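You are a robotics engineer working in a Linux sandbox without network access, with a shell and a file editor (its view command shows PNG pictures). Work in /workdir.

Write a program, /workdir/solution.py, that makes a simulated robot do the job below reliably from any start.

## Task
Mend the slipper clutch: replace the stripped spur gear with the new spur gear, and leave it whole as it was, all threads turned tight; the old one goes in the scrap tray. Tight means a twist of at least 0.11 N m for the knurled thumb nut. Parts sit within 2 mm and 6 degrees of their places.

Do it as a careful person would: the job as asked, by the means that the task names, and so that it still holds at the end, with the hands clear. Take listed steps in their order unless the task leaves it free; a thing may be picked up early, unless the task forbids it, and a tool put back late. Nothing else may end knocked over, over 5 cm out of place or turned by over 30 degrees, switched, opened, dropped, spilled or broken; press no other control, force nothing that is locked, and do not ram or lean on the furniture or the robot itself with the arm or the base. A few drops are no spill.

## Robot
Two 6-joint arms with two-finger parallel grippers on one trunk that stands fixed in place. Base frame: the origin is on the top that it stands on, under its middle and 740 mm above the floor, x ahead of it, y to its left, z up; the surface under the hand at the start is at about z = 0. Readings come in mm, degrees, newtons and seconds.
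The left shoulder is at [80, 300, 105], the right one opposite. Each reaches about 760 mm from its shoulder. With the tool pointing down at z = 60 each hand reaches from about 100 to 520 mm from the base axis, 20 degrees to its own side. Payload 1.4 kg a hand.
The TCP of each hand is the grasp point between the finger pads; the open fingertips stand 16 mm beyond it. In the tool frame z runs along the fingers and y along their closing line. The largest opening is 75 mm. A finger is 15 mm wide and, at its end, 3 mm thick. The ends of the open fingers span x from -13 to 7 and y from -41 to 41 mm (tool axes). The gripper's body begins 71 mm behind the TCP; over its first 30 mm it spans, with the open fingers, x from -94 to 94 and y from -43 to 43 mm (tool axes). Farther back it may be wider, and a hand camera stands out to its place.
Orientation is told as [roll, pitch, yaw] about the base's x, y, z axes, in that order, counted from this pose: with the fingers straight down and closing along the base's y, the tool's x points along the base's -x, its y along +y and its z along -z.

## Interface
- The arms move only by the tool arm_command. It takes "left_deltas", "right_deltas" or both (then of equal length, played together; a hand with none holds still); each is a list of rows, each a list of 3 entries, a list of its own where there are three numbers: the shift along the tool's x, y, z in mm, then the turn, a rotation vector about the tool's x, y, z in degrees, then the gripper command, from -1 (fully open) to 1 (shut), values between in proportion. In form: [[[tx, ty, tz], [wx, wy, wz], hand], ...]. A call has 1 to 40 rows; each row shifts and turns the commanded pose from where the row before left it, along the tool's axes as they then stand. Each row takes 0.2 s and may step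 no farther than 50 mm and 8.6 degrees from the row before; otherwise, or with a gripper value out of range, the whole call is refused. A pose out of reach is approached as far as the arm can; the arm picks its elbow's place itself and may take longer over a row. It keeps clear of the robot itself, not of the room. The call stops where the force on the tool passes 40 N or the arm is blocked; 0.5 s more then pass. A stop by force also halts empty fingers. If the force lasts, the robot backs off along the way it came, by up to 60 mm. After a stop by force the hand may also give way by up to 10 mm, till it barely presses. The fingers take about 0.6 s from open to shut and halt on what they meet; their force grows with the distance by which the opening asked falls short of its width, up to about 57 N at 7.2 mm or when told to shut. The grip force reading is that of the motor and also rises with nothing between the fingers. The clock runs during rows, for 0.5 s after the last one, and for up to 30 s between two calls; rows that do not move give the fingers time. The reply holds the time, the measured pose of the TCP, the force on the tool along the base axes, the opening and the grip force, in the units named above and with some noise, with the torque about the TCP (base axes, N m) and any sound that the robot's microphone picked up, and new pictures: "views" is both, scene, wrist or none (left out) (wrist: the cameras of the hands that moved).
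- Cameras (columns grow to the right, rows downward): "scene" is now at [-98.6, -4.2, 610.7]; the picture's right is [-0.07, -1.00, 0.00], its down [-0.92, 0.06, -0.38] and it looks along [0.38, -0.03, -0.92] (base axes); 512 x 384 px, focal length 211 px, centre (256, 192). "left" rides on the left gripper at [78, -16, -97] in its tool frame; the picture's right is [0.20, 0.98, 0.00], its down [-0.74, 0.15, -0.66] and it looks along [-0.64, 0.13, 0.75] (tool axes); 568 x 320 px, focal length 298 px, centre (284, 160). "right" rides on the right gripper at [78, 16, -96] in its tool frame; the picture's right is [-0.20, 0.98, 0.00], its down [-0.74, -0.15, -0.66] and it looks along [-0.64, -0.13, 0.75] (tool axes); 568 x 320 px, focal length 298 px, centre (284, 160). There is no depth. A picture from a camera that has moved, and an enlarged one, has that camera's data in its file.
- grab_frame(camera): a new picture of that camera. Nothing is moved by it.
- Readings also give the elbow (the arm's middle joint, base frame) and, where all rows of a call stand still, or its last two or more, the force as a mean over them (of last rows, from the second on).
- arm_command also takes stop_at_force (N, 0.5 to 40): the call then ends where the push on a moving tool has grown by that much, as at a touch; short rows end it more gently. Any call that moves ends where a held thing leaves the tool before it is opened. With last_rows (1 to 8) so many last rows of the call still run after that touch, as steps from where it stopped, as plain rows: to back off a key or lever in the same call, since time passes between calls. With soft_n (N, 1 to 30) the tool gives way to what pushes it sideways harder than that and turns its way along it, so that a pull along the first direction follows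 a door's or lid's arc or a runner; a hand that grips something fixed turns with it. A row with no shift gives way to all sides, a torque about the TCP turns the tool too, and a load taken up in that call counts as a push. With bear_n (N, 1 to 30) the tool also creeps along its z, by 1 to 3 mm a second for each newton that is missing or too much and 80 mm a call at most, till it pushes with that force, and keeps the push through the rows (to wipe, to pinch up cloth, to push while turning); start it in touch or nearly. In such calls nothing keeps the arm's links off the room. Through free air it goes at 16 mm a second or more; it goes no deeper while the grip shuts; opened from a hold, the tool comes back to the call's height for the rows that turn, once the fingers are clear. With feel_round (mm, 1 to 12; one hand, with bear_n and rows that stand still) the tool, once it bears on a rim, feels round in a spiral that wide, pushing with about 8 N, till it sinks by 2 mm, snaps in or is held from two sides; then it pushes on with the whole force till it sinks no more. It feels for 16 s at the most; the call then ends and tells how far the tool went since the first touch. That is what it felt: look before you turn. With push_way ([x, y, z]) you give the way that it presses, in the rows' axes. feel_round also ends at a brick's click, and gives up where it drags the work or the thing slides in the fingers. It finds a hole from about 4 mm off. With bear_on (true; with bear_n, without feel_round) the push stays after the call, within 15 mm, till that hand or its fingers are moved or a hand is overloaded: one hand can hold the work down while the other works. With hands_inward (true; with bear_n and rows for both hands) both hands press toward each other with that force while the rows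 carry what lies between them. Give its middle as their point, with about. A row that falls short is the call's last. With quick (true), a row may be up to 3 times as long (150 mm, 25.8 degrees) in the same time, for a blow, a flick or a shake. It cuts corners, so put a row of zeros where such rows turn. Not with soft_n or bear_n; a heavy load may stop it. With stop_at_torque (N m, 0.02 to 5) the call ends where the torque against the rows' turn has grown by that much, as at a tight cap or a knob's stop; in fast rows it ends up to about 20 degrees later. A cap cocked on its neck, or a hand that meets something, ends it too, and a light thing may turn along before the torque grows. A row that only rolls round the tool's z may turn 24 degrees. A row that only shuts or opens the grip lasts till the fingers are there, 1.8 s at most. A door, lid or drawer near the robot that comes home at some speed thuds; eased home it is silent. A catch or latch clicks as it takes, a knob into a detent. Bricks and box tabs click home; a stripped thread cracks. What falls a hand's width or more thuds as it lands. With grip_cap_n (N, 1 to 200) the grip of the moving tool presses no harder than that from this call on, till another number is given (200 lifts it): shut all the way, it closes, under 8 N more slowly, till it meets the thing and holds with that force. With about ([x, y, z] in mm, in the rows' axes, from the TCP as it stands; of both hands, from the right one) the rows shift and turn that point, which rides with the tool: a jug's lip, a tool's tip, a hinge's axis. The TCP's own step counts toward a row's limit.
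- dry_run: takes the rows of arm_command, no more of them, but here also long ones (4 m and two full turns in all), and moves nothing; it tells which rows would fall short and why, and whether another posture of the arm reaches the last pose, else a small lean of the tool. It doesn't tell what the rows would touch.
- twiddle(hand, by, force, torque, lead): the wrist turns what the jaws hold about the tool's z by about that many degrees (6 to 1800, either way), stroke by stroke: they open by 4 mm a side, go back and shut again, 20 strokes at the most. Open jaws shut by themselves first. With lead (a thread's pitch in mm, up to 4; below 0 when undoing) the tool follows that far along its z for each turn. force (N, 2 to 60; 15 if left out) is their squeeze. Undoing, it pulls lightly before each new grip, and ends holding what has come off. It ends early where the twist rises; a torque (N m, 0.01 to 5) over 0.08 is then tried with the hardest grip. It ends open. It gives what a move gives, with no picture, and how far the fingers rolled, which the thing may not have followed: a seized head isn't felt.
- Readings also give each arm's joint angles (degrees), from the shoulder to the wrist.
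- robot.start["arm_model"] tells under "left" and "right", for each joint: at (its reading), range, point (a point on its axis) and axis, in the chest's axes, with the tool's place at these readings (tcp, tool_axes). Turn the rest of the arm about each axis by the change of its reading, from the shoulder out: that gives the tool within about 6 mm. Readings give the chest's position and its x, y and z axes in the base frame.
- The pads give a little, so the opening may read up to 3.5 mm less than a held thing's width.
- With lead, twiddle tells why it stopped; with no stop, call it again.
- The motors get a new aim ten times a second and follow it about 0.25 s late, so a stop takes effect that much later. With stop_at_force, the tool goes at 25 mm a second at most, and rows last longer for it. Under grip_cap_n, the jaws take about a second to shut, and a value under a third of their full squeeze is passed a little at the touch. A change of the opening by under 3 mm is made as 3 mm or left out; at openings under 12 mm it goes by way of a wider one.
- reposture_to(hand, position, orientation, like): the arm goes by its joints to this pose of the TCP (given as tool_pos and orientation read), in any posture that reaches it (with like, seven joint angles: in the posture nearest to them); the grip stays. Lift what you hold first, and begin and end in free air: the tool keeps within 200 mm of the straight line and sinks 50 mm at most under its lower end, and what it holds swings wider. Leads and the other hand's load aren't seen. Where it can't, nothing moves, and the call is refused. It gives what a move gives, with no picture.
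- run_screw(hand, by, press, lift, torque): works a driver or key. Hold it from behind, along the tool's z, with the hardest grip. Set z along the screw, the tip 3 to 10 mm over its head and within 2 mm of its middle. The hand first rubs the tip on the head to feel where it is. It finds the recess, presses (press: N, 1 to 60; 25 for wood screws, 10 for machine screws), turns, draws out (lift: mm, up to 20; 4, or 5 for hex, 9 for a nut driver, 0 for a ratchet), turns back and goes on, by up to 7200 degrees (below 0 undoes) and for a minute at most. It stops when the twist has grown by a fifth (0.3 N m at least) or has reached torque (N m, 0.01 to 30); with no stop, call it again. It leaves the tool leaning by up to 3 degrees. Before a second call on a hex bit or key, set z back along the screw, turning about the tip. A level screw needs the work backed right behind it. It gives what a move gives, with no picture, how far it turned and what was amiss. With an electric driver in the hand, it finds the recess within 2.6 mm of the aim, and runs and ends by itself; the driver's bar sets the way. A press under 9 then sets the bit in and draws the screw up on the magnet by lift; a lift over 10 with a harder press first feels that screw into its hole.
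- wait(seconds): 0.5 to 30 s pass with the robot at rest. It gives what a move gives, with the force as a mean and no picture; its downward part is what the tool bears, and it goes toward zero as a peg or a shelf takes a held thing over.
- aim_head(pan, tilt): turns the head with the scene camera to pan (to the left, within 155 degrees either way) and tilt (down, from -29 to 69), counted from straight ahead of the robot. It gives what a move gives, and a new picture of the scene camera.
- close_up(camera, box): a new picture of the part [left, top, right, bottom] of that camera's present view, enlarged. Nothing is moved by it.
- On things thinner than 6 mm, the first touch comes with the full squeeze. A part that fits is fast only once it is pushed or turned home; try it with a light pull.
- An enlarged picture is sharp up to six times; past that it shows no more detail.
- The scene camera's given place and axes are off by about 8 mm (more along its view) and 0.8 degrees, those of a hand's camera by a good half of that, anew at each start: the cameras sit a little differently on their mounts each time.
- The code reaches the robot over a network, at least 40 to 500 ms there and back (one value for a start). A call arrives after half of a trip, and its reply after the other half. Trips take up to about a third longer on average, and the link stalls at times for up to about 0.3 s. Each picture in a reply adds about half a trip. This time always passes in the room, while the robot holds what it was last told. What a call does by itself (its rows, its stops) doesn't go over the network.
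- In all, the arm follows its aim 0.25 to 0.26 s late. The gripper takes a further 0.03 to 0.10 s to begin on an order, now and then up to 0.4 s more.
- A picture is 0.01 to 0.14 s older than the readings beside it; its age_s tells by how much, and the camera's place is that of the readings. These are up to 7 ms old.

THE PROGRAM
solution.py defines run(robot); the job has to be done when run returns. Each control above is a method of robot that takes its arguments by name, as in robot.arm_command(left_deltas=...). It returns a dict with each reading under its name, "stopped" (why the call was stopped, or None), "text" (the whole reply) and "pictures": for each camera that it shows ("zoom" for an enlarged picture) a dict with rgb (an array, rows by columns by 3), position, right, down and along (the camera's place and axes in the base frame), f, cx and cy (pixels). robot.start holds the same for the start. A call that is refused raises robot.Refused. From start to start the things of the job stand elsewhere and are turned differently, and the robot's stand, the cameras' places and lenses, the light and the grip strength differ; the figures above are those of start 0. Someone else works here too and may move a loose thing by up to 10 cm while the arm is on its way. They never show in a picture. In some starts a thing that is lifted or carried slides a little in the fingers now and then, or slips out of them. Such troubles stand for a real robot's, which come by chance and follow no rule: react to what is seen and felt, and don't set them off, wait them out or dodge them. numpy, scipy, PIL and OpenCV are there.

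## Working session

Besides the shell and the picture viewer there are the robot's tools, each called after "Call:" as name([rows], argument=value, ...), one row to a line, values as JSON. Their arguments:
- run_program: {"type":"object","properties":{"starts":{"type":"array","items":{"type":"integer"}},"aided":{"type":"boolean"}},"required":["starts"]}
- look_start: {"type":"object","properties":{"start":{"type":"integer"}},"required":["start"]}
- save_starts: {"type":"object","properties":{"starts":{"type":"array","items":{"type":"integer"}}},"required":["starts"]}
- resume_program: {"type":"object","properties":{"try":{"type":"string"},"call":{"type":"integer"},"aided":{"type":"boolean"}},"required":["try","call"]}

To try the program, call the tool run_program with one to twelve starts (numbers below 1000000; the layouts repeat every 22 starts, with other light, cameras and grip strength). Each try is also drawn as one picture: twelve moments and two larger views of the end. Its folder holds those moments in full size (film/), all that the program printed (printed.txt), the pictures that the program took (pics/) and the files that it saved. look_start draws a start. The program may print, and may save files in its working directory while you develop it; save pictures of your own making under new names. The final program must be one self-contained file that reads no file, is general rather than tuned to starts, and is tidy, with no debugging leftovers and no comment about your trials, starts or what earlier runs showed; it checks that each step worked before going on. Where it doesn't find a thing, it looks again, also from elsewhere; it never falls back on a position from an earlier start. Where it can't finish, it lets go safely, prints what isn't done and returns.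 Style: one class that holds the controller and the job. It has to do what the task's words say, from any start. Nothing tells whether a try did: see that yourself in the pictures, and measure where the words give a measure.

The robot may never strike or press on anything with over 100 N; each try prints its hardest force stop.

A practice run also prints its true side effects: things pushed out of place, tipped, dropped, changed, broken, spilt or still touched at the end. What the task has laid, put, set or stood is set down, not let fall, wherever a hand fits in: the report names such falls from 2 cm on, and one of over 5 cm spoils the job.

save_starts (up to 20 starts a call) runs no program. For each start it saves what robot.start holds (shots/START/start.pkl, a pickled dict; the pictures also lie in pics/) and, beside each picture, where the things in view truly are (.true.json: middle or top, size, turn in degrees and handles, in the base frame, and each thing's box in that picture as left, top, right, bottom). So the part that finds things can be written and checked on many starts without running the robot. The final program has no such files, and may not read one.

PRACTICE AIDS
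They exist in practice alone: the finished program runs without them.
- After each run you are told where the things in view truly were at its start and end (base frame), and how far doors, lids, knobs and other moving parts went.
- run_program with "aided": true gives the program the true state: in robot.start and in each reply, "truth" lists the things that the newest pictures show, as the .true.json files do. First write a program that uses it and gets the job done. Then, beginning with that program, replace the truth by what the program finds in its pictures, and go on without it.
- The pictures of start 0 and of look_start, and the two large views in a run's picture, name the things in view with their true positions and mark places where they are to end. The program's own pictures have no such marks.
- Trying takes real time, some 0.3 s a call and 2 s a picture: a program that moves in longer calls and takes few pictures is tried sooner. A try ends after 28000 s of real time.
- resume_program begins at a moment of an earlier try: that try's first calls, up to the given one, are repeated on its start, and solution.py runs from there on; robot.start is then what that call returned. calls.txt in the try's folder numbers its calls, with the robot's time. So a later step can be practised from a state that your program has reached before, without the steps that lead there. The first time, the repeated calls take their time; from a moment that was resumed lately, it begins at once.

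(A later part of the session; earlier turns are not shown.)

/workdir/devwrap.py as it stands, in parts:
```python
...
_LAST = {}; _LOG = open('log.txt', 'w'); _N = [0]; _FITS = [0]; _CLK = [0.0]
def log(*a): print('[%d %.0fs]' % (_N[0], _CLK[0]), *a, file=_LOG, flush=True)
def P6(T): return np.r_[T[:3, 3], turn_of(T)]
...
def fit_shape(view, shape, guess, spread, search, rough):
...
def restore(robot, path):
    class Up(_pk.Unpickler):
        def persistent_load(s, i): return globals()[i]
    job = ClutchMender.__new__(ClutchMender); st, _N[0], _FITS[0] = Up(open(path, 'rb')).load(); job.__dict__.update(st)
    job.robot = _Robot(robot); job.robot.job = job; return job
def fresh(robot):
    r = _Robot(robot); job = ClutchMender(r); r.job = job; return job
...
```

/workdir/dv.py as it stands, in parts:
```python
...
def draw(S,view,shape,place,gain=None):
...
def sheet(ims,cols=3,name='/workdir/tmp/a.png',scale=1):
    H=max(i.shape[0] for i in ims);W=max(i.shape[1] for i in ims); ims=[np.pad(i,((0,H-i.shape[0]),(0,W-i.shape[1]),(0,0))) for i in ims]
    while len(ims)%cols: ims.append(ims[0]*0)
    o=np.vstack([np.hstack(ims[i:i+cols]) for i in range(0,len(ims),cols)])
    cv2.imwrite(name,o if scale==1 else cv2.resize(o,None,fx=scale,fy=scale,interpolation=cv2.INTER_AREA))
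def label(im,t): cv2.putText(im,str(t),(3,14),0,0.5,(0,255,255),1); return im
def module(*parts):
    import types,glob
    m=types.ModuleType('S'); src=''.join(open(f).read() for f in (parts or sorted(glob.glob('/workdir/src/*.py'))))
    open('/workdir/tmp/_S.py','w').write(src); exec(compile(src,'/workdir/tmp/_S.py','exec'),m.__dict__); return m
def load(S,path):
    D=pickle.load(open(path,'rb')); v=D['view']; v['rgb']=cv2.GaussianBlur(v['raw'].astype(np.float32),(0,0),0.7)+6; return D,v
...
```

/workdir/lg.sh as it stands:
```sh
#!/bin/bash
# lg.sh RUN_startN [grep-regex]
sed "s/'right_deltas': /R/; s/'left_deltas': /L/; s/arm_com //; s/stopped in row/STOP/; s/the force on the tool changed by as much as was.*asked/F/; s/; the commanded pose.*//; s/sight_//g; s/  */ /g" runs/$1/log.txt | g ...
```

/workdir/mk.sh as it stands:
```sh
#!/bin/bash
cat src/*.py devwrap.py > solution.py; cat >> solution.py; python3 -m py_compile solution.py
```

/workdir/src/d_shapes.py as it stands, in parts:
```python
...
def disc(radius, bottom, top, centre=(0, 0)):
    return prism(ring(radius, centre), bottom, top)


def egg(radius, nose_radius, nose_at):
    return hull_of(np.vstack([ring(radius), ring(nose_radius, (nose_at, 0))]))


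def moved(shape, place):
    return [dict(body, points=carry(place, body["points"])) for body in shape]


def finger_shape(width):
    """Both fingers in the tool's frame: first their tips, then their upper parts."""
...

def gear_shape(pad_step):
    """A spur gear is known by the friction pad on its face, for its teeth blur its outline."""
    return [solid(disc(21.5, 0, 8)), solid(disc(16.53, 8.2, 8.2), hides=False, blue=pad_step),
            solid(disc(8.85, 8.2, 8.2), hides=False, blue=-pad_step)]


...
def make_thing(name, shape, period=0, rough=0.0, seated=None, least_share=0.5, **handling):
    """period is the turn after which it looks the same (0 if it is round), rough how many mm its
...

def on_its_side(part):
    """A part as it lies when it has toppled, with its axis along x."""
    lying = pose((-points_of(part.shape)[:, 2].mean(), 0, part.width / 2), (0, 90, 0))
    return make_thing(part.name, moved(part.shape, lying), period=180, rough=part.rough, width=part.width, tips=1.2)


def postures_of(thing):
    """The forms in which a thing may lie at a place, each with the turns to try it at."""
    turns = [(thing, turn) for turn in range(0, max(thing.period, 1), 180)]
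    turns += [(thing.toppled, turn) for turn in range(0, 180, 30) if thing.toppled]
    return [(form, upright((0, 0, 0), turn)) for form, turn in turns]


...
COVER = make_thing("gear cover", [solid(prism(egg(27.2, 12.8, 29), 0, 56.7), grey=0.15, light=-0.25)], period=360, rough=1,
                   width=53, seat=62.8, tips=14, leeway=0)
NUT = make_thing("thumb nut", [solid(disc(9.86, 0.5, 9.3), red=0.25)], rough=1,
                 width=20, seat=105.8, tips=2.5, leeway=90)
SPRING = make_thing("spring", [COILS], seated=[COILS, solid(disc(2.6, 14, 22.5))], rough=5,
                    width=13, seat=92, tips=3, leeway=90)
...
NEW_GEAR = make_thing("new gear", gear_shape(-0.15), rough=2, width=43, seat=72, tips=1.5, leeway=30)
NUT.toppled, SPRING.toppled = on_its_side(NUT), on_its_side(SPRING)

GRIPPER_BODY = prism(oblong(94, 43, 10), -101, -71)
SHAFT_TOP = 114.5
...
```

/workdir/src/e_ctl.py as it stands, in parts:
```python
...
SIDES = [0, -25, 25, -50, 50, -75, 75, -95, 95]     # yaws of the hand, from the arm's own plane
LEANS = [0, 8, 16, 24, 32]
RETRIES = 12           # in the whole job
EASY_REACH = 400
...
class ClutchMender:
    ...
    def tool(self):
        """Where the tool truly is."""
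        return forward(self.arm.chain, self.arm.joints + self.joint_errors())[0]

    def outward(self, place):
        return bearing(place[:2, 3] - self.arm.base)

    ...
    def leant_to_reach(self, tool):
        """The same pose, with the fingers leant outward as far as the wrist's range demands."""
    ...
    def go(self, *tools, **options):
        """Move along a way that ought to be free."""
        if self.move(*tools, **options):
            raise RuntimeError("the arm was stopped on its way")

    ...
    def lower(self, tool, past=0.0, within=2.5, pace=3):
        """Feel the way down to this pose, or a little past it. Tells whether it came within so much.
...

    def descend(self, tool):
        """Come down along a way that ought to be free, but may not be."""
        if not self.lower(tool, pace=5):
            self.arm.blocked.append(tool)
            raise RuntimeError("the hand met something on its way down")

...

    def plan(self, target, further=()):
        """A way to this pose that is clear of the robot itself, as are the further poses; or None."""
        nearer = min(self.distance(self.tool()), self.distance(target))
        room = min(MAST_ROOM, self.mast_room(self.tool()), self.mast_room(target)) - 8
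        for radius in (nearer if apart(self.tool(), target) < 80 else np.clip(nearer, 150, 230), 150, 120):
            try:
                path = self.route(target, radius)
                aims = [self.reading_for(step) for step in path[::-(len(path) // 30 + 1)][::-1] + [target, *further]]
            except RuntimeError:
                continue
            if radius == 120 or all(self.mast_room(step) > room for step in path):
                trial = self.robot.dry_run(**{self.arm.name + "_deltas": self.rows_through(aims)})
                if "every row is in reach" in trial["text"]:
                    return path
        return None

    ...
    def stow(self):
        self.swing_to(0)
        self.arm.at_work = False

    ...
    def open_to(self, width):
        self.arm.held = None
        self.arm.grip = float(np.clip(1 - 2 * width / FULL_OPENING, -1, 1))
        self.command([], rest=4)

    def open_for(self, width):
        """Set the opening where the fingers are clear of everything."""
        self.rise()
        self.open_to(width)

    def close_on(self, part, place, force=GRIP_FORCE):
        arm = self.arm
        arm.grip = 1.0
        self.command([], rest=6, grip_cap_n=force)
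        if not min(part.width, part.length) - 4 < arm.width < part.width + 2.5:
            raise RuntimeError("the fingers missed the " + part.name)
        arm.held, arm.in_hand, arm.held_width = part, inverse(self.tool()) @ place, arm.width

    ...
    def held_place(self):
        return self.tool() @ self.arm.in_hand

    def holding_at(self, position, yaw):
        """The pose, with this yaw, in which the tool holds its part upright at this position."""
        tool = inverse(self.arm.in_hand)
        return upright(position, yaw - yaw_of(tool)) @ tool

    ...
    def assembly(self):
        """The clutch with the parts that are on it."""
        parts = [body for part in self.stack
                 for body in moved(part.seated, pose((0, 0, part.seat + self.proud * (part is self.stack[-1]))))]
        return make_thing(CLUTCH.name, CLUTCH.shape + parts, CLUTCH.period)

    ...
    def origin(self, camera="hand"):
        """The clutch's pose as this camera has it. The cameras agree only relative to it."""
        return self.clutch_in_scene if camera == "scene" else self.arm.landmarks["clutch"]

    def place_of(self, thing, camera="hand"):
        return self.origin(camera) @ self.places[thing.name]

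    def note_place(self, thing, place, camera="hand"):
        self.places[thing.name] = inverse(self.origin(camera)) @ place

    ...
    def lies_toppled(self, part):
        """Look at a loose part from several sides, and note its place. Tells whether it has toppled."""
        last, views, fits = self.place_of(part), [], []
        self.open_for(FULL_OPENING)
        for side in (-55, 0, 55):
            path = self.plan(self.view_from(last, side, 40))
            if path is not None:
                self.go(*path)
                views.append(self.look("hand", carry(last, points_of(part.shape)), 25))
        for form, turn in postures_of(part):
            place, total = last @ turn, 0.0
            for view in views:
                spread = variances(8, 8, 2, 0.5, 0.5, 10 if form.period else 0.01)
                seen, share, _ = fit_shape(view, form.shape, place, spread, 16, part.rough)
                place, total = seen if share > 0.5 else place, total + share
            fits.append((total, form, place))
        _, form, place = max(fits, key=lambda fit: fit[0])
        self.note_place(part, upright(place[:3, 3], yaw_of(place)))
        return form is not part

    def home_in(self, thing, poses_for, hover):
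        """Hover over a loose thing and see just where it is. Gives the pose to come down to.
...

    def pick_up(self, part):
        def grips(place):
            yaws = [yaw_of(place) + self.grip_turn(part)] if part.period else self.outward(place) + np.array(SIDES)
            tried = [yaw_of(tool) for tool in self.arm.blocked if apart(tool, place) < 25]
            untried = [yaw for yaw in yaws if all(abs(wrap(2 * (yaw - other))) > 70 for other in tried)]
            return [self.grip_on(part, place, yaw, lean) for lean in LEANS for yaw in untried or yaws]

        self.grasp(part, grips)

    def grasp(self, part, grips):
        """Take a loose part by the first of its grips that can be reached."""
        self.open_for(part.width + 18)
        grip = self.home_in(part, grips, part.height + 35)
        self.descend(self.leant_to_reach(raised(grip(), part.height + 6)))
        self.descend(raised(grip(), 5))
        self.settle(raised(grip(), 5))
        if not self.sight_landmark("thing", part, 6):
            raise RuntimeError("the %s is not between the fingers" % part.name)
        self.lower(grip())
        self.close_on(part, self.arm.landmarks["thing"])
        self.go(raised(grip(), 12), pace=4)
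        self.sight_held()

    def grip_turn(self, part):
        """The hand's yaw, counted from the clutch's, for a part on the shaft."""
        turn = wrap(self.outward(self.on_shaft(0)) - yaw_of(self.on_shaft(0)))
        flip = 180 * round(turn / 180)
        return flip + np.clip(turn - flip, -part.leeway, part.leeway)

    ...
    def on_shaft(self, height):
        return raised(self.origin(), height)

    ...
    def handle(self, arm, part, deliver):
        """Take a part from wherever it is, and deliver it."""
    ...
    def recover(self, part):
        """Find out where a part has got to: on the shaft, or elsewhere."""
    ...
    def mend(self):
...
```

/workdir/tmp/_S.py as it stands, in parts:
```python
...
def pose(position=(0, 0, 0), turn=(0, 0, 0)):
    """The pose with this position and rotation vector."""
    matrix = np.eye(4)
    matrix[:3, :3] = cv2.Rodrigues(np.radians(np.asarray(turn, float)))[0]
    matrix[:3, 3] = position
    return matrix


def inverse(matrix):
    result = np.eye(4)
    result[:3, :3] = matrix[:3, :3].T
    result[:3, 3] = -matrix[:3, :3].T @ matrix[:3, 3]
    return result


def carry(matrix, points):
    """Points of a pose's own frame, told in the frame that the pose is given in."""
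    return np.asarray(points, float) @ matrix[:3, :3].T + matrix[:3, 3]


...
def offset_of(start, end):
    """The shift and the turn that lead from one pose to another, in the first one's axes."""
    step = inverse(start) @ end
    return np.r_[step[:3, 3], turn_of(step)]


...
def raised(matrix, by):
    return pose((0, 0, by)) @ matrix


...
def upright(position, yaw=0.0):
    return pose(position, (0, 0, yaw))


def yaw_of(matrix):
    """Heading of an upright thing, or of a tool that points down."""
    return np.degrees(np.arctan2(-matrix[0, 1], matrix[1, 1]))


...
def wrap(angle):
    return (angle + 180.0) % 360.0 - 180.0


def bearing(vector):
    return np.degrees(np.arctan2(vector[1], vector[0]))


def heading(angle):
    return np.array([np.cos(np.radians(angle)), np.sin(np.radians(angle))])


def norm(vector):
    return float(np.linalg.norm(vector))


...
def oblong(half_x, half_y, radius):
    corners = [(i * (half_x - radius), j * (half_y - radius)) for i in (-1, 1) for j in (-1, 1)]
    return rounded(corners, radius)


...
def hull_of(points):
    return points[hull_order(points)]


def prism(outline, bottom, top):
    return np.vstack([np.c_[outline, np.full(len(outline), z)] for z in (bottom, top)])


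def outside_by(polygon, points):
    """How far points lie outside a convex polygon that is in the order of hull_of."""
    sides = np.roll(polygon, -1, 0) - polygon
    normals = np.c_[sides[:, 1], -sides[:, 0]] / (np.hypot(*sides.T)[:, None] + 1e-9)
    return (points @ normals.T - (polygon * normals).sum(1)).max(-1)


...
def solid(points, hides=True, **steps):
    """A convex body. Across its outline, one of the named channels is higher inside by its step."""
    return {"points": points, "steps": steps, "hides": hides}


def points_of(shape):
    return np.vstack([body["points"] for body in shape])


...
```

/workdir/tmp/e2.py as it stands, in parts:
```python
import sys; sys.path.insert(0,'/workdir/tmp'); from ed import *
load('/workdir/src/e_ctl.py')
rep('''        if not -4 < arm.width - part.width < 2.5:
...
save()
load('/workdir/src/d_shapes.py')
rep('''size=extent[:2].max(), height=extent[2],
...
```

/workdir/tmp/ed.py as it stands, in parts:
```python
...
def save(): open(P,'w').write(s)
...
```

View /workdir/tmp/a.png

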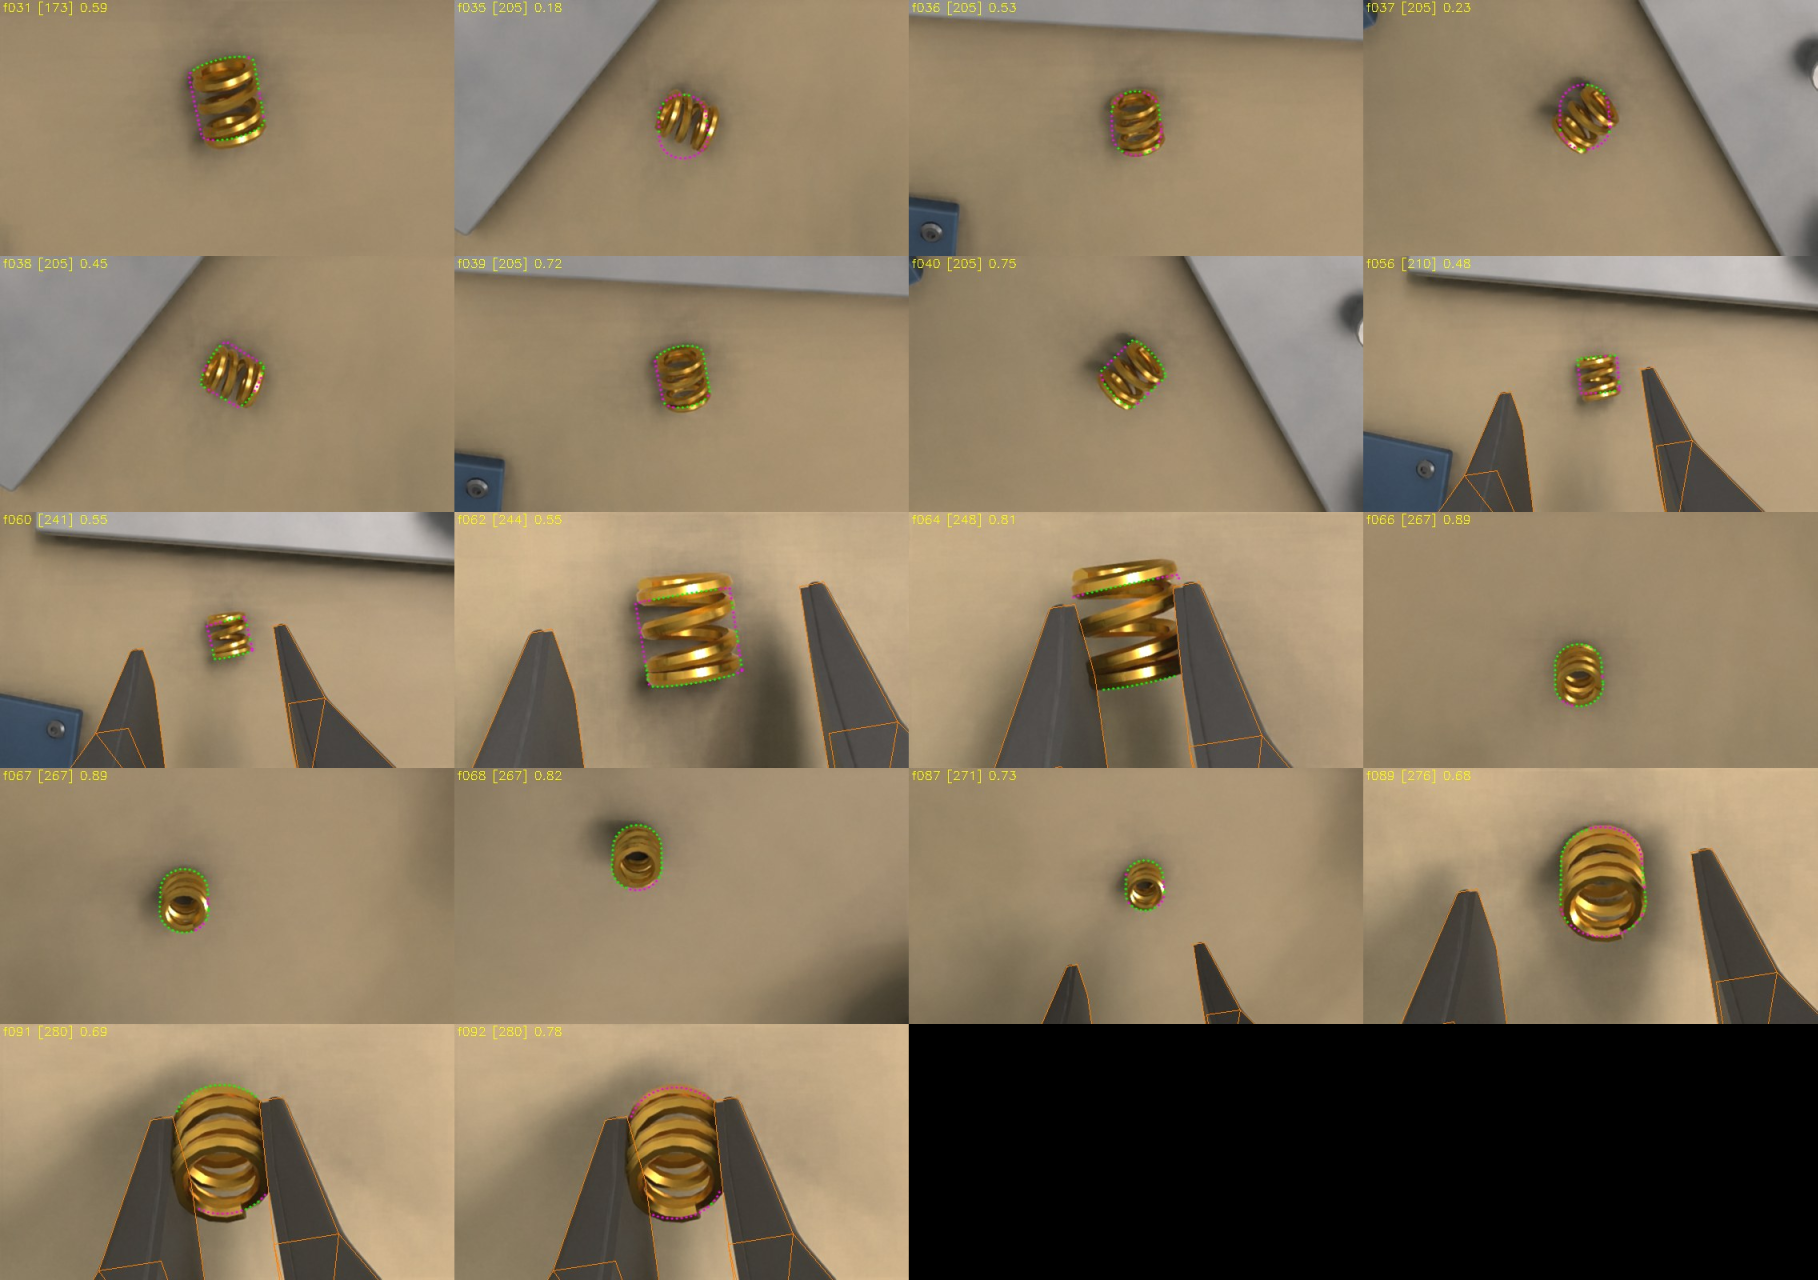

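```bash
cd /workdir && cat > t29.py <<'E'
import dv, numpy as np
m=dv.module(); globals().update({k:v for k,v in vars(m).items() if not k.startswith('__')})
np.set_printoptions(precision=2,suppress=True,linewidth=200)
L=pose((-7,0,6.5),(0,90,0))
V={'old':SPRING.toppled.shape}
for r,a in ((6.1,0.8),(6.1,0.3),(6.3,0.3),(5.9,0.3),(6.3,0.6),(5.9,0.0)): V['cyl%.1f_%.1f'%(r,a)]=moved([solid(disc(r,a,14-a),blue=-0.25)],L)
for st in (-.15,-.2): V['cyl st%.2f'%st]=moved([solid(disc(6.1,.3,13.7),blue=st)],L)
for t in (2.5,3.2): V['ends%.1f'%t]=moved([solid(disc(6.3,0.2,t),hides=False,blue=-0.25),solid(disc(6.3,14-t,13.8),hides=False,blue=-0.25)],L)
ims=[]
for n,sh in V.items():
    out=[]
    for f in (31,38,39,40,56,58,60,62,64,69,72,80,83,86):
        D,v=dv.load(m,'runs/033_start45/f%03d.pkl'%f)
        p,s,_=fit_shape(v,sh,D['guess'],D['spread'],D['search'],D['rough']); out.append(s)
        if n in('cyl6.1_0.3','ends3.2') and f in (31,38,56,62): ims.append(dv.label(dv.draw(m,v,sh,p),'%s %.2f'%(n,s)))
    print('%-12s'%n,np.array(out))
dv.sheet(ims,4,scale=.8)
E
python3 t29.py
```

```text
old          [0.59 0.45 0.72 0.75 0.48 0.78 0.55 0.55 0.81 0.62 0.72 0.56 0.54 0.59]
cyl6.1_0.8   [0.68 0.48 0.83 0.67 0.61 0.89 0.52 0.36 0.62 0.44 0.46 0.39 0.36 0.36]
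cyl6.1_0.3   [0.59 0.45 0.58 0.51 0.56 0.77 0.58 0.48 0.66 0.4  0.44 0.24 0.36 0.35]
cyl6.3_0.3   [0.63 0.34 0.53 0.6  0.41 0.85 0.44 0.43 0.55 0.34 0.4  0.24 0.28 0.35]
cyl5.9_0.3   [0.55 0.42 0.63 0.57 0.59 0.7  0.59 0.49 0.63 0.48 0.52 0.31 0.4  0.34]
cyl6.3_0.6   [0.66 0.36 0.71 0.49 0.35 0.87 0.52 0.39 0.69 0.3  0.35 0.22 0.27 0.35]
cyl5.9_0.0   [0.52 0.43 0.61 0.49 0.34 0.52 0.34 0.37 0.49 0.49 0.49 0.33 0.46 0.38]
cyl st-0.15  [0.66 0.45 0.58 0.51 0.59 0.77 0.67 0.47 0.65 0.4  0.44 0.24 0.36 0.35]
cyl st-0.20  [0.59 0.45 0.58 0.51 0.56 0.77 0.62 0.49 0.64 0.4  0.44 0.24 0.36 0.35]
ends2.5      [0.65 0.23 0.39 0.35 0.4  0.57 0.4  0.32 0.32 0.23 0.21 0.14 0.16 0.18]
ends3.2      [0.41 0.43 0.32 0.3  0.56 0.6  0.58 0.38 0.47 0.21 0.24 0.15 0.2  0.27]
```

```bash
cd /workdir && cat > tmp/e3.py <<'E'
import sys; sys.path.insert(0,'/workdir/tmp'); from ed import *
load('/workdir/src/d_shapes.py')
cut('def on_its_side','def postures_of','''def on_its_side(part, shape, least_share):
    """A part as it lies when it has toppled, with its axis along x."""
    lying = pose((-points_of(shape)[:, 2].mean(), 0, part.width / 2), (0, 90, 0))
    return make_thing(part.name, moved(shape, lying), period=180, rough=part.rough, least_share=least_share,
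                      width=part.width, tips=1.2)


''')
rep('''NUT.toppled, SPRING.toppled = on_its_side(NUT), on_its_side(SPRING)
''','''NUT.toppled = on_its_side(NUT, NUT.shape, 0.5)
SPRING.toppled = on_its_side(SPRING, [solid(disc(6.05, 0.8, 13.2), blue=-0.25)], 0.3)
''')
save()
load('/workdir/src/e_ctl.py')
rep("seen if share > 0.5 else place","seen if share > form.least_share else place")
rep("RETRIES = 12           #","RETRIES = 16            #")
save()
E
python3 tmp/e3.py
cat > tmp/r1.py <<'E'
def run(robot):
    job = restore(robot, '/workdir/runs/028_start45/ck_153_recover.pkl')
    for a in job.arms: a.at_start = not a.at_work; a.held_width = 0
    job.retries = 4
    grip_on = job.grip_on
    def flipped(part, place, yaw, lean=0): return grip_on(part, place, yaw, -lean if job.arm.held and job.arm.held_width > 15 else lean)
    job.grip_on = flipped
    global checkpoint
    checkpoint = lambda *a: None
    job.recover(NUT)
    job.handle(job.arm, NUT, job.screw_on); job.stow()
    print('calls', _N[0])
E
./mk.sh < tmp/r1.py
```

```text
(no output)
```

Call:
resume_program(try="runs/028_start45", call=153, aided=true)

```text
start 45: the program ran to its end; ended at 691 s after 198 calls; force stops 0; side effects: none; picture: runs/034_start45/film.png
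truly, at the start (base frame, mm): new spur gear middle [60.0, -106.0, 24.0], turned -39.0 degrees; gear cover middle [320.0, -136.0, 92.0], turned -45.0 degrees; scrap tray top [467.0, -311.0, 4.0], turned -45.0 degrees; scrap tray middle [467.0, -311.0, 13.0], turned -45.0 degrees; leaflet middle [509.0, 35.0, 133.0], turned -48.0 degrees; peg block middle [101.0, -139.0, 13.0], turned -39.0 degrees
truly, at the end (base frame, mm): new spur gear middle [60.0, -106.0, 24.0], turned -39.0 degrees; slipper plate middle [315.0, -131.0, 86.0], turned -45.0 degrees; slipper spring middle [315.0, -131.0, 99.0], turned -45.0 degrees; knurled thumb nut middle [315.0, -131.0, 111.0], turned -175.0 degrees; gear cover middle [262.0, -278.0, 29.0], turned 9.0 degrees; stripped spur gear middle [315.0, -131.0, 76.0], turned -45.0 degrees; scrap tray top [467.0, -311.0, 4.0], turned -45.0 degrees; peg block middle [101.0, -139.0, 13.0], turned -39.0 degrees; scrap tray middle [467.0, -311.0, 13.0], turned -45.0 degrees; leaflet middle [509.0, 35.0, 133.0], turned -48.0 degrees
calls 351
```

```bash
cd /workdir && W=190 ./lg.sh 034_start45 'TRUTH|<<< (lies|tighten|nut_is|on_shaft|lower)|!!!|>>> (stand|screw|pick)'; W=150 ./lg.sh 034_start45 | tail -32
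```

```text
[174 324s] <<< lies_toppled True
[174 324s] >>> stand_up thumb nut
[189 346s] TRUTH gear cover ([264.0, -275.0, 29.0], 6.0, 0) -> ([262.0, -278.0, 29.0], 9.0, 0)
[199 369s] TRUTH knurled thumb nut ([181.0, -239.0, 10.0], -45.0, 90) -> ([145.0, -6.0, 10.0], 172.0, 90)
[211 387s] <<< lies_toppled True
[211 387s] >>> stand_up thumb nut
[238 424s] TRUTH knurled thumb nut ([145.0, -6.0, 10.0], 172.0, 90) -> ([177.0, -28.0, 5.0], 172.0, 0)
[250 440s] <<< lies_toppled False
[250 440s] >>> pick_up thumb nut
[263 458s] >>> screw_on thumb nut
[272 470s] <<< lower_onto_shaft [ 0.36 -0.97 110.28 -0.13 -0.17 -132.88]
[275 479s] <<< nut_is_loose False
[276 480s] TRUTH knurled thumb nut ([177.0, -28.0, 5.0], 172.0, 0) -> ([315.0, -131.0, 115.0], 38.0, 0)
[300 555s] TRUTH knurled thumb nut ([315.0, -131.0, 115.0], 38.0, 0) -> ([315.0, -131.0, 113.0], -41.0, 0)
[330 645s] TRUTH knurled thumb nut ([315.0, -131.0, 113.0], -41.0, 0) -> ([315.0, -131.0, 111.0], 42.0, 0)
[344 683s] <<< tighten True
[348 686s] <<< on_shaft [ 0.09 0.03 105.84 -0.03 -0.01 0. ]
[325 628s] {R4} [313.3, -126.7, 126.9] [1.9, 2.5, -65.0] F [0.3, 1.0, -0.5] T [-0.03, -0.01, 0.0] w 29.7 0.0 
[326 634s] {R25} [311.8, -122.4, 123.3] [-2.1, -2.5, 134.9] F [1.0, 0.8, 0.2] T [-0.02, -0.03, 0.01] w 29.7 0.0 
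[327 635s] {R1} [312.0, -123.6, 123.2] [-2.1, -2.5, 134.9] F [0.8, 0.2, 1.5] T [0.01, 0.03, -0.04] w 29.7 0.0 
[328 637s] {R6, 'grip_cap_n': 40} [311.0, -124.2, 122.8] [-1.7, -2.5, 134.9] F [-1.7, -0.8, -0.6] T [0.05, -0.1, -0.01] w 18.5 35.2 
[329 644s] {R30, 'stop_at_torque': 0.12} [313.1, -126.1, 126.5] [1.6, 2.5, -64.6] F [1.0, 0.8, 1.5] T [0.01, -0.1, 0.01] w 18.5 34.7 
[330 645s] TRUTH knurled thumb nut ([315.0, -131.0, 113.0], -41.0, 0) -> ([315.0, -131.0, 111.0], 42.0, 0)
[330 645s] {R4} [313.1, -125.9, 126.4] [1.6, 2.5, -64.9] F [1.8, 0.8, 0.6] T [-0.01, 0.04, 0.03] w 29.5 0.1 
[331 651s] {R25} [311.6, -123.7, 122.7] [-1.9, -2.6, 134.6] F [0.6, 0.4, 0.1] T [-0.04, -0.06, -0.03] w 29.5 0.3 
[332 653s] {R6, 'grip_cap_n': 40} [311.1, -124.1, 122.7] [-1.8, -2.4, 134.6] F [-1.4, -2.4, 1.8] T [0.08, -0.07, 0.04] w 18.9 34.9 
[333 660s] {R29, 'stop_at_torque': 0.12} [312.6, -125.8, 126.0] [2.7, 2.5, -49.6] F [-2.7, -1.1, -2.8] T [0.09, -0.08, -0.08] w 18.9 35.0 STOP 24 (rig
[333 660s] >>> tighten
[334 661s] {R4} [312.5, -125.7, 125.8] [2.7, 2.5, -49.4] F [-2.5, -0.4, -0.8] T [0.02, 0.03, -0.02] w 29.9 0.0 
[335 667s] {R25} [312.4, -124.7, 121.5] [1.0, -3.0, 75.1] F [2.5, 1.7, 0.4] T [-0.03, 0.01, -0.01] w 29.9 0.0 
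[336 669s] {R6, 'grip_cap_n': 200} [311.3, -124.9, 121.5] [1.3, -2.9, 74.9] F [-1.1, 0.8, 0.0] T [0.05, -0.31, 0.01] w 18.6 59.2 
[337 670s] {R6} [311.7, -125.4, 121.5] [1.2, -2.7, 71.2] F [0.0, 0.5, 0.5] T [-0.09, 0.02, 0.12] w 18.5 58.8 
[338 672s] {R6} [312.1, -125.7, 121.7] [1.5, -2.3, 66.5] F [-1.9, -2.3, 0.1] T [0.02, 0.12, 0.14] w 18.5 58.9 
[339 674s] {R6} [312.2, -125.8, 121.9] [1.5, -2.1, 61.3] F [1.8, 0.2, 1.7] T [0.02, 0.02, 0.15] w 18.5 58.9 
[340 676s] {R6} [312.2, -125.9, 121.9] [1.8, -2.1, 56.5] F [-1.3, -0.6, -0.3] T [-0.16, 0.02, 0.19] w 18.5 59.3 
[341 678s] {R6} [312.4, -126.0, 122.1] [1.8, -1.9, 51.7] F [-0.2, -0.9, 0.0] T [-0.01, 0.26, 0.2] w 18.5 58.9 
[342 680s] {R6} [312.5, -126.2, 122.1] [2.2, -1.8, 46.8] F [-1.9, -1.6, 0.3] T [0.1, 0.01, 0.22] w 18.5 59.0 
[343 681s] {R6} [312.8, -126.4, 122.0] [2.3, -1.7, 42.0] F [-1.9, 0.4, -0.2] T [-0.13, -0.13, 0.31] w 18.5 59.3 
[344 683s] {R6} [312.8, -126.5, 122.2] [2.3, -1.6, 37.2] F [-2.1, -0.6, -0.5] T [0.18, 0.07, 0.3] w 18.4 58.4 
[344 683s] <<< tighten True
[345 685s] {R4} [312.6, -125.0, 122.2] [2.3, -1.7, 35.4] F [0.3, 1.7, 1.0] T [0.01, 0.0, 0.04] w 36.4 0.0 
[346 686s] {R2} [312.3, -124.5, 146.9] [2.3, -1.8, 35.9] F [-3.9, -1.6, -1.0] T [0.06, -0.04, 0.02] w 36.4 0.0 
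[347 686s] f119 clutch share 0.93 moved [ 0.21 -0.51 0.38 -0.02 0.02 -0.05] at [ 307.7 -132.8 0.4 -45.7]
[347 686s] >>> on_shaft thumb nut
[348 686s] f120 on_shaft<let_go_on_shaft share 0.94 moved [ 0.03 0.05 0.04 -0.03 -0.01 0. ] at [ 308.2 -132.4 105.8 -45.7]
[348 686s] <<< on_shaft [ 0.09 0.03 105.84 -0.03 -0.01 0. ]
[349 686s] dry_run {R12} ['every row is in reach']
[350 689s] {R11} [187.7, -207.5, 222.1] [1.3, -29.6, 35.5] F [0.4, -0.6, -1.7] T [-0.03, -0.03, 0.04] w 36.4 0.2 
[351 691s] {R6} [218.4, -295.2, 221.8] [1.6, -29.9, 2.0] F [-0.4, 0.8, -2.4] T [-0.05, -0.08, 0.03] w 36.4 0.0 
```

```bash
cd /workdir && cat > tmp/r1.py <<'E'
def run(robot):
    job = restore(robot, '/workdir/runs/028_start45/ck_153_recover.pkl')
    for a in job.arms: a.at_start = not a.at_work; a.held_width = 0
    job.retries = 4
    grip_on = job.grip_on
    def flipped(part, place, yaw, lean=0):
        if job.arm.held and job.arm.held_width > 15 and lean:
            top = _LAST['knurled thumb nut'][1] + 90
            lean = -32 if abs(wrap(yaw_of(job.tool()) - top)) < 90 else 32
        return grip_on(part, place, yaw, lean)
    job.grip_on = flipped
    global checkpoint
    checkpoint = lambda *a: None
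    job.recover(NUT)
    job.handle(job.arm, NUT, job.screw_on); job.stow()
    print('calls', _N[0])
E
./mk.sh < tmp/r1.py
```

```text
(no output)
```

Call:
resume_program(try="runs/028_start45", call=153, aided=true)

```text
start 45: the program crashed; ended at 381 s after 85 calls; force stops 0; side effects: none; picture: runs/035_start45/film.png
truly, at the start (base frame, mm): new spur gear middle [60.0, -106.0, 24.0], turned -39.0 degrees; gear cover middle [320.0, -136.0, 92.0], turned -45.0 degrees; scrap tray top [467.0, -311.0, 4.0], turned -45.0 degrees; scrap tray middle [467.0, -311.0, 13.0], turned -45.0 degrees; leaflet middle [509.0, 35.0, 133.0], turned -48.0 degrees; peg block middle [101.0, -139.0, 13.0], turned -39.0 degrees
truly, at the end (base frame, mm): new spur gear middle [60.0, -106.0, 24.0], turned -39.0 degrees; slipper plate middle [315.0, -131.0, 86.0], turned -45.0 degrees; knurled thumb nut middle [141.0, -23.0, 5.0], turned 172.0 degrees; gear cover middle [261.0, -284.0, 29.0], turned 8.0 degrees; stripped spur gear middle [315.0, -131.0, 76.0], turned -45.0 degrees; peg block middle [101.0, -139.0, 13.0], turned -39.0 degrees; leaflet middle [509.0, 35.0, 133.0], turned -48.0 degrees
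Traceback (most recent call last):
  File "solution.py", line 1608, in run
    job.recover(NUT)
    ~~~~~~~~~~~^^^^^
  File "solution.py", line 1582, in g
    try: r = f(self, *a, **k)
             ~^^^^^^^^^^^^^^^
  File "solution.py", line 1469, in recover
    self.stand_up(part.toppled)
    ~~~~~~~~~~~~~^^^^^^^^^^^^^^
  File "solution.py", line 1582, in g
    try: r = f(self, *a, **k)
             ~^^^^^^^^^^^^^^^
  File "solution.py", line 1210, in stand_up
    choice = self.hover_over(tools, 25)
  File "solution.py", line 731, in hover_over
    self.go(*path)
    ~~~~~~~^^^^^^^
  File "solution.py", line 641, in go
    if self.move(*tools, **options):
       ~~~~~~~~~^^^^^^^^^^^^^^^^^^^
  File "solution.py", line 637, in move
    return self.command([self.reading_for(tool) for tool in tools], **options)
           ~~~~~~~~~~~~^^^^^^^^^^^^^^^^^^^^^^^^^^^^^^^^^^^^^^^^^^^^^^^^^^^^^^^
  File "solution.py", line 630, in command
    self.check_grip()
    ~~~~~~~~~~~~~~~^^
  File "solution.py", line 788, in check_grip
    raise RuntimeError("the %s slipped out of the fingers" % part.name)
RuntimeError: the thumb nut slipped out of the fingers
```

```bash
cd /workdir && W=190 ./lg.sh 035_start45 'TRUTH|<<< (lies|tighten|nut_is|on_shaft|lower)|!!!|>>> (stand|screw|pick)' | head -50
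```

```text
[214 339s] <<< lies_toppled True
[214 339s] >>> stand_up thumb nut
[233 363s] TRUTH knurled thumb nut ([181.0, -239.0, 10.0], -45.0, 90) -> ([186.0, -235.0, 10.0], -44.0, 89)
[233 363s] TRUTH gear cover ([264.0, -275.0, 29.0], 6.0, 0) -> ([261.0, -284.0, 29.0], 8.0, 0)
[238 381s] !!! stand_up the thumb nut slipped out of the fingers
[238 381s] !!! recover the thumb nut slipped out of the fingers
```

```bash
cd /workdir && W=170 ./lg.sh 035_start45 | grep -vE "toppled<|seek<" | tail -32
```

```text
[215 341s] aim_hea {'pan': 0, 'tilt': 62} [172.6, -269.0, 148.9] [-3.8, -4.5, 84.3] F [0.0, -0.4, 0.5] T [0.01, -0.04, -0.02] w 75.0 0.1 
[215 341s] <<< map_table True
[216 344s] {R4} [172.7, -269.1, 148.9] [-3.9, -4.3, 84.3] F [-0.5, 0.0, 0.1] T [0.01, 0.01, -0.02] w 38.0 0.1 
[217 344s] dry_run {R14} ["right hand would fall short: row 9, 12, 13, 14 (row 9: the arm would meet the robot's body; short by 3.0 mm and 0.0 degrees; no clear posture r
[218 344s] dry_run {R15} ["right hand would fall short: row 10, 11, 13, 14, 15 (row 10: the arm would meet the robot's body; short by 5.0 mm and 0.0 degrees; no clear pos
[219 344s] dry_run {R14} ["right hand would fall short: row 9, 12, 13, 14 (row 9: the arm would meet the robot's body; short by 3.0 mm and 0.0 degrees; no clear posture r
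[220 344s] dry_run {R16} ["right hand would fall short: row 15 (row 15: the arm would meet the robot's body; short by 4.0 mm and 0.0 degrees; another posture of the arm r
[221 344s] dry_run {R17} ["right hand would fall short: row 16 (row 16: the arm would meet the robot's body; short by 4.0 mm and 0.0 degrees; another posture of the arm r
[222 344s] dry_run {R16} ["right hand would fall short: row 15 (row 15: the arm would meet the robot's body; short by 4.0 mm and 0.0 degrees; another posture of the arm r
[223 344s] dry_run {R20} ['every row is in reach']
[224 352s] {R25} [178.6, -232.8, 75.0] [3.3, 1.2, -44.3] F [0.8, -0.4, 0.5] T [0.0, 0.01, -0.02] w 38.0 0.1 
[225 352s] f066 home_in share 0.78 moved [-0.42 2.07 -0.52 0. 0.01 -1.34] at [ 173.1 -238.7 3.4 43.7]
[225 352s] f067 home_in share 0.78 moved [-0.41 2.08 -0.49 0. 0.01 -1.28] at [ 173.1 -238.7 3.4 43.8]
[226 354s] {R6, 'stop_at_force': 5} [178.2, -232.3, 46.0] [3.0, 1.1, -45.4] F [0.3, 0.5, 0.8] T [0.04, 0.01, 0.03] w 38.0 0.0 
[227 356s] {R5, 'stop_at_force': 5} [178.0, -232.2, 25.8] [3.0, 1.1, -45.6] F [0.4, -0.2, 0.1] T [-0.04, 0.0, -0.02] w 38.0 0.0 
[228 356s] f068 grasp share 0.60 moved [-0.24 0.12 -0.35 0.02 0.1 0.51] at [ 172.9 -238.7 3.1 44.3]
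[228 356s] f069 grasp share 0.56 moved [-0.21 0.24 -0.2 0.03 0.08 0.57] at [ 172.9 -238.6 3.3 44.3]
[229 357s] {R2, 'stop_at_force': 5} [178.3, -231.9, 22.9] [3.0, 1.2, -45.4] F [0.2, 0.2, 1.2] T [-0.05, -0.09, 0.03] w 38.0 0.2 STOP 2 (right hand): F
[230 359s] {R2, 'stop_at_force': 9} [178.1, -232.0, 22.8] [3.0, 1.2, -45.1] F [0.0, -0.7, 2.5] T [-0.08, -0.09, 0.02] w 38.0 0.0 STOP 2 (right hand): F
[231 360s] {R2, 'stop_at_force': 14} [178.1, -232.2, 22.4] [3.0, 1.2, -44.7] F [-2.8, -0.8, 9.6] T [-0.2, -0.62, -0.14] w 37.8 0.1 
[232 360s] {R1, 'stop_at_force': 14} [178.1, -232.2, 21.7] [3.0, 1.2, -45.0] F [-1.9, 0.7, 13.5] T [-0.41, -0.81, -0.04] w 38.0 0.0 
[233 363s] TRUTH knurled thumb nut ([181.0, -239.0, 10.0], -45.0, 90) -> ([186.0, -235.0, 10.0], -44.0, 89)
[233 363s] TRUTH gear cover ([264.0, -275.0, 29.0], 6.0, 0) -> ([261.0, -284.0, 29.0], 8.0, 0)
[233 363s] {R6, 'grip_cap_n': 40} [181.5, -229.7, 20.6] [3.8, 1.2, -44.9] F [1.0, 0.0, 2.7] T [0.0, -0.05, 0.02] w 9.8 37.8 
[234 364s] {R3} [177.1, -231.2, 31.0] [2.8, 1.5, -44.9] F [0.4, -0.2, -1.5] T [0.06, -0.02, 0.01] w 9.8 37.4 
[235 364s] f070 held<grasp share 0.22 moved [ 0.23 -1.34 -0.03 0.61 0.3 -0.05] at [ -0.3 -4.9 17.5 -89.8]
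[235 364s] f071 held<grasp share 0.23 moved [ 0.42 -2.08 -0.97 0.81 1.16 -0.3 ] at [ -1. -4.9 18.4 -89.5]
[236 364s] dry_run {R25} ['every row is in reach']
[237 375s] {R40} [130.0, -160.3, 147.0] [1.1, -2.8, 108.4] F [0.2, 0.6, 1.1] T [0.03, -0.02, -0.02] w 9.8 37.7 
[238 381s] {R24} [138.1, 2.0, 47.2] [-3.4, -33.8, 173.3] F [1.0, 0.1, 0.8] T [-0.06, -0.02, 0.0] w 0.0 35.9 STOP 24 (right hand): the held thing left the tool
[238 381s] !!! stand_up the thumb nut slipped out of the fingers
[238 381s] !!! recover the thumb nut slipped out of the fingers
```

```bash
cd /workdir && cat > tmp/e4.py <<'E'
import sys; sys.path.insert(0,'/workdir/tmp'); from ed import *
load('/workdir/src/d_shapes.py')
rep('''def gear_shape(''','''def hand_points(width):
    """Points that fill the lower part of the gripper."""
    bodies = [body["points"] for body in finger_shape(width)] + [GRIPPER_BODY[::4]]
    return np.vstack([(points[:, None] * share + points * (1 - share)).reshape(-1, 3)
                      for points in bodies for share in (0.25, 0.5)])


def gear_shape(''')
save()
load('/workdir/src/e_ctl.py')
rep('''    def plan(self, target, further=()):''','''    def hand_room(self, tool, part):
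        """How far the hand stays from the clutch, and from the cover unless that is the part in hand."""
        bodies = moved(self.assembly().shape[1:], self.origin())
        if part is not COVER and COVER.name in self.places:
            bodies += moved(COVER.shape, self.place_of(COVER))
        hand = carry(tool, hand_points(self.arm.width))
        return min(np.maximum(outside_by(hull_of(body["points"][:, :2]), hand[:, :2]),
                              hand[:, 2] - body["points"][:, 2].max()).min() for body in bodies)

    def plan(self, target, further=()):''')
cut('''    def pick_up(self, part):''','''        self.descend(self.leant_to_reach(raised(grip(), part.height + 6)))''','''    def pick_up(self, part):
        def grips(place):
            yaws = [yaw_of(place) + self.grip_turn(part)] if part.period else self.outward(place) + np.array(SIDES)
            return [self.grip_on(part, place, yaw, lean) for lean in LEANS for yaw in yaws]

        self.grasp(part, grips)

    def grasp(self, part, grips):
        """Take a loose part by the first of its grips that has room and has not been in vain."""
        def drawbacks(index):
            tool = tools[index]
            in_vain = sum(norm(offset_of(tool, other)) < 35 for other in self.arm.blocked)
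            return in_vain, max(0, 5 - self.hand_room(tool, part)) // 3

        self.open_for(part.width + 18)
        tools = grips(self.place_of(part))
        order = sorted(range(len(tools)), key=drawbacks)
        grip = self.home_in(part, lambda place: np.array(grips(place))[order], part.height + 35)
''')
rep('''        self.lower(grip())
        self.close_on(part, self.arm.landmarks["thing"])''','''        self.descend(grip(), within=4)
        self.close_on(part, self.arm.landmarks["thing"])''')
rep('''    def descend(self, tool):
        """Come down along a way that ought to be free, but may not be."""
        if not self.lower(tool, pace=5):''','''    def descend(self, tool, within=2.5):
        """Come down along a way that ought to be free, but may not be."""
        if not self.lower(tool, within=within, pace=5):''')
save()
E
python3 tmp/e4.py; python3 - <<'E'
import dv,time,pickle,numpy as np
m=dv.module(); print(m.GRIPPER_BODY.shape, m.hand_points(30).shape)
E
grep -h "f[0-9]* grasp\|f[0-9]* pick_up" -A1 runs/028_*/log.txt | grep -c stop_at; grep -h "f[0-9]* pick_up" -A3 runs/028_*/log.txt | grep "stop_at_force': 9" | head
```

```text
(80, 3) (1344, 3)
56
[332 634s] arm_com {'left_deltas': 1, 'stop_at_force': 9} [320.5, 231.7, 15.4] [-0.6, -1.9, -13.0] F [-0.3, 0.6, 7.4] T [0.07, 0.01, -0.04] w 29.8 0.1  
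[275 544s] arm_com {'right_deltas': 1, 'stop_at_force': 9} [355.8, -403.4, 21.9] [0.9, -1.1, -21.1] F [-1.4, 1.7, 0.4] T [0.01, 0.01, 0.02] w 34.0 0.2  
[309 534s] arm_com {'right_deltas': 1, 'stop_at_force': 9} [226.8, -61.6, 18.2] [0.2, 0.3, 51.7] F [-1.0, -2.1, 3.5] T [0.1, -0.02, 0.0] w 32.5 0.1  
```

```bash
cd /workdir && cat > tmp/e5.py <<'E'
import sys; sys.path.insert(0,'/workdir/tmp'); from ed import *
load('/workdir/src/d_shapes.py')
rep('''    """Points that fill the lower part of the gripper."""
    bodies = [body["points"] for body in finger_shape(width)] + [GRIPPER_BODY[::4]]
''','''    """Points that fill the fingers, the gripper's body and its camera."""
    boxes = [prism(oblong(53, 43, 1)[::5] - (41, 0), -101, -71), prism(oblong(16, 32, 1)[::5] + (78, 0), -112, -80)]
    bodies = [body["points"] for body in finger_shape(width)] + boxes
''')
save()
load('/workdir/src/e_ctl.py')
rep('''        bodies = moved(self.assembly().shape[1:], self.origin())
''','''        bodies = moved(self.assembly().shape[1:] + [solid(disc(3, 0, SHAFT_TOP))], self.origin())
''')
save()
E
python3 tmp/e5.py; python3 - <<'E'
import dv,time,pickle,numpy as np
m=dv.module(); print(m.oblong(53,43,1)[::5].round(), m.hand_points(30).shape)
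E
cat > drop.py <<'E'
def run(robot):
    job = fresh(robot); job.retries = 20
    rng = np.random.default_rng(int(abs(robot.start['right_tool_pos'][0] * 10 + robot.start['left_tool_pos'][2] * 1000))); dropped = []
    def wrap_(name):
        f = getattr(ClutchMender, name)
        def g(self, part):
            if part.name not in dropped and not (part.toppled is None and part.period == 180):
                dropped.append(part.name)
                shaft = self.on_shaft(0); d = self.outward(shaft) + 180 + rng.uniform(-100, 100); r = rng.uniform(35, 120) + (25 if part is COVER else 0)
                p = shaft[:2, 3] + r * heading(d)
                path = self.plan(self.holding_at((*p, 134), bearing(p - self.arm.base)))
                if path:
                    self.go(*path); log('DROP', part.name, 'r', round(r), 'clutch frame', P6(inverse(shaft) @ self.held_place())[:2])
                    self.note_place(part, upright((*self.held_place()[:2, 3], 0))); self.open_to(part.width + 20)
                    raise RuntimeError('dropped ' + part.name)
            return f(self, part)
        setattr(ClutchMender, name, g)
    for n in ('lay_aside', 'scrap', 'slide_on'): wrap_(n)
    job.mend(); print('calls', _N[0])
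E
./mk.sh < drop.py
```

```text
[[ 53.  42.]
 [ 53.  43.]
 [-52.  43.]
 [-53.  43.]
 [-53. -42.]
 [-53. -43.]
 [ 52. -43.]
 [ 53. -43.]] (1568, 3)
```

```bash
cd /workdir && cat > tmp/e6.py <<'E'
import sys; sys.path.insert(0,'/workdir/tmp'); from ed import *
load('/workdir/src/d_shapes.py')
cut('''    boxes = [prism''','''def gear_shape''','''    bodies = [body["points"] for body in finger_shape(width)]
    bodies += [box((-94, 12), (-43, 43), (-101, -71)), box((62, 94), (-32, 32), (-112, -80))]
    return np.vstack([(points[:, None] * share + points * (1 - share)).reshape(-1, 3)
                      for points in bodies for share in np.linspace(0.1, 0.5, 5)])


''')
rep('''def egg(''','''def box(xs, ys, zs):
    return np.array([(x, y, z) for x in xs for y in ys for z in zs], float)


def egg(''')
save()
E
python3 tmp/e6.py; ./mk.sh < drop.py
```

```text
(no output)
```

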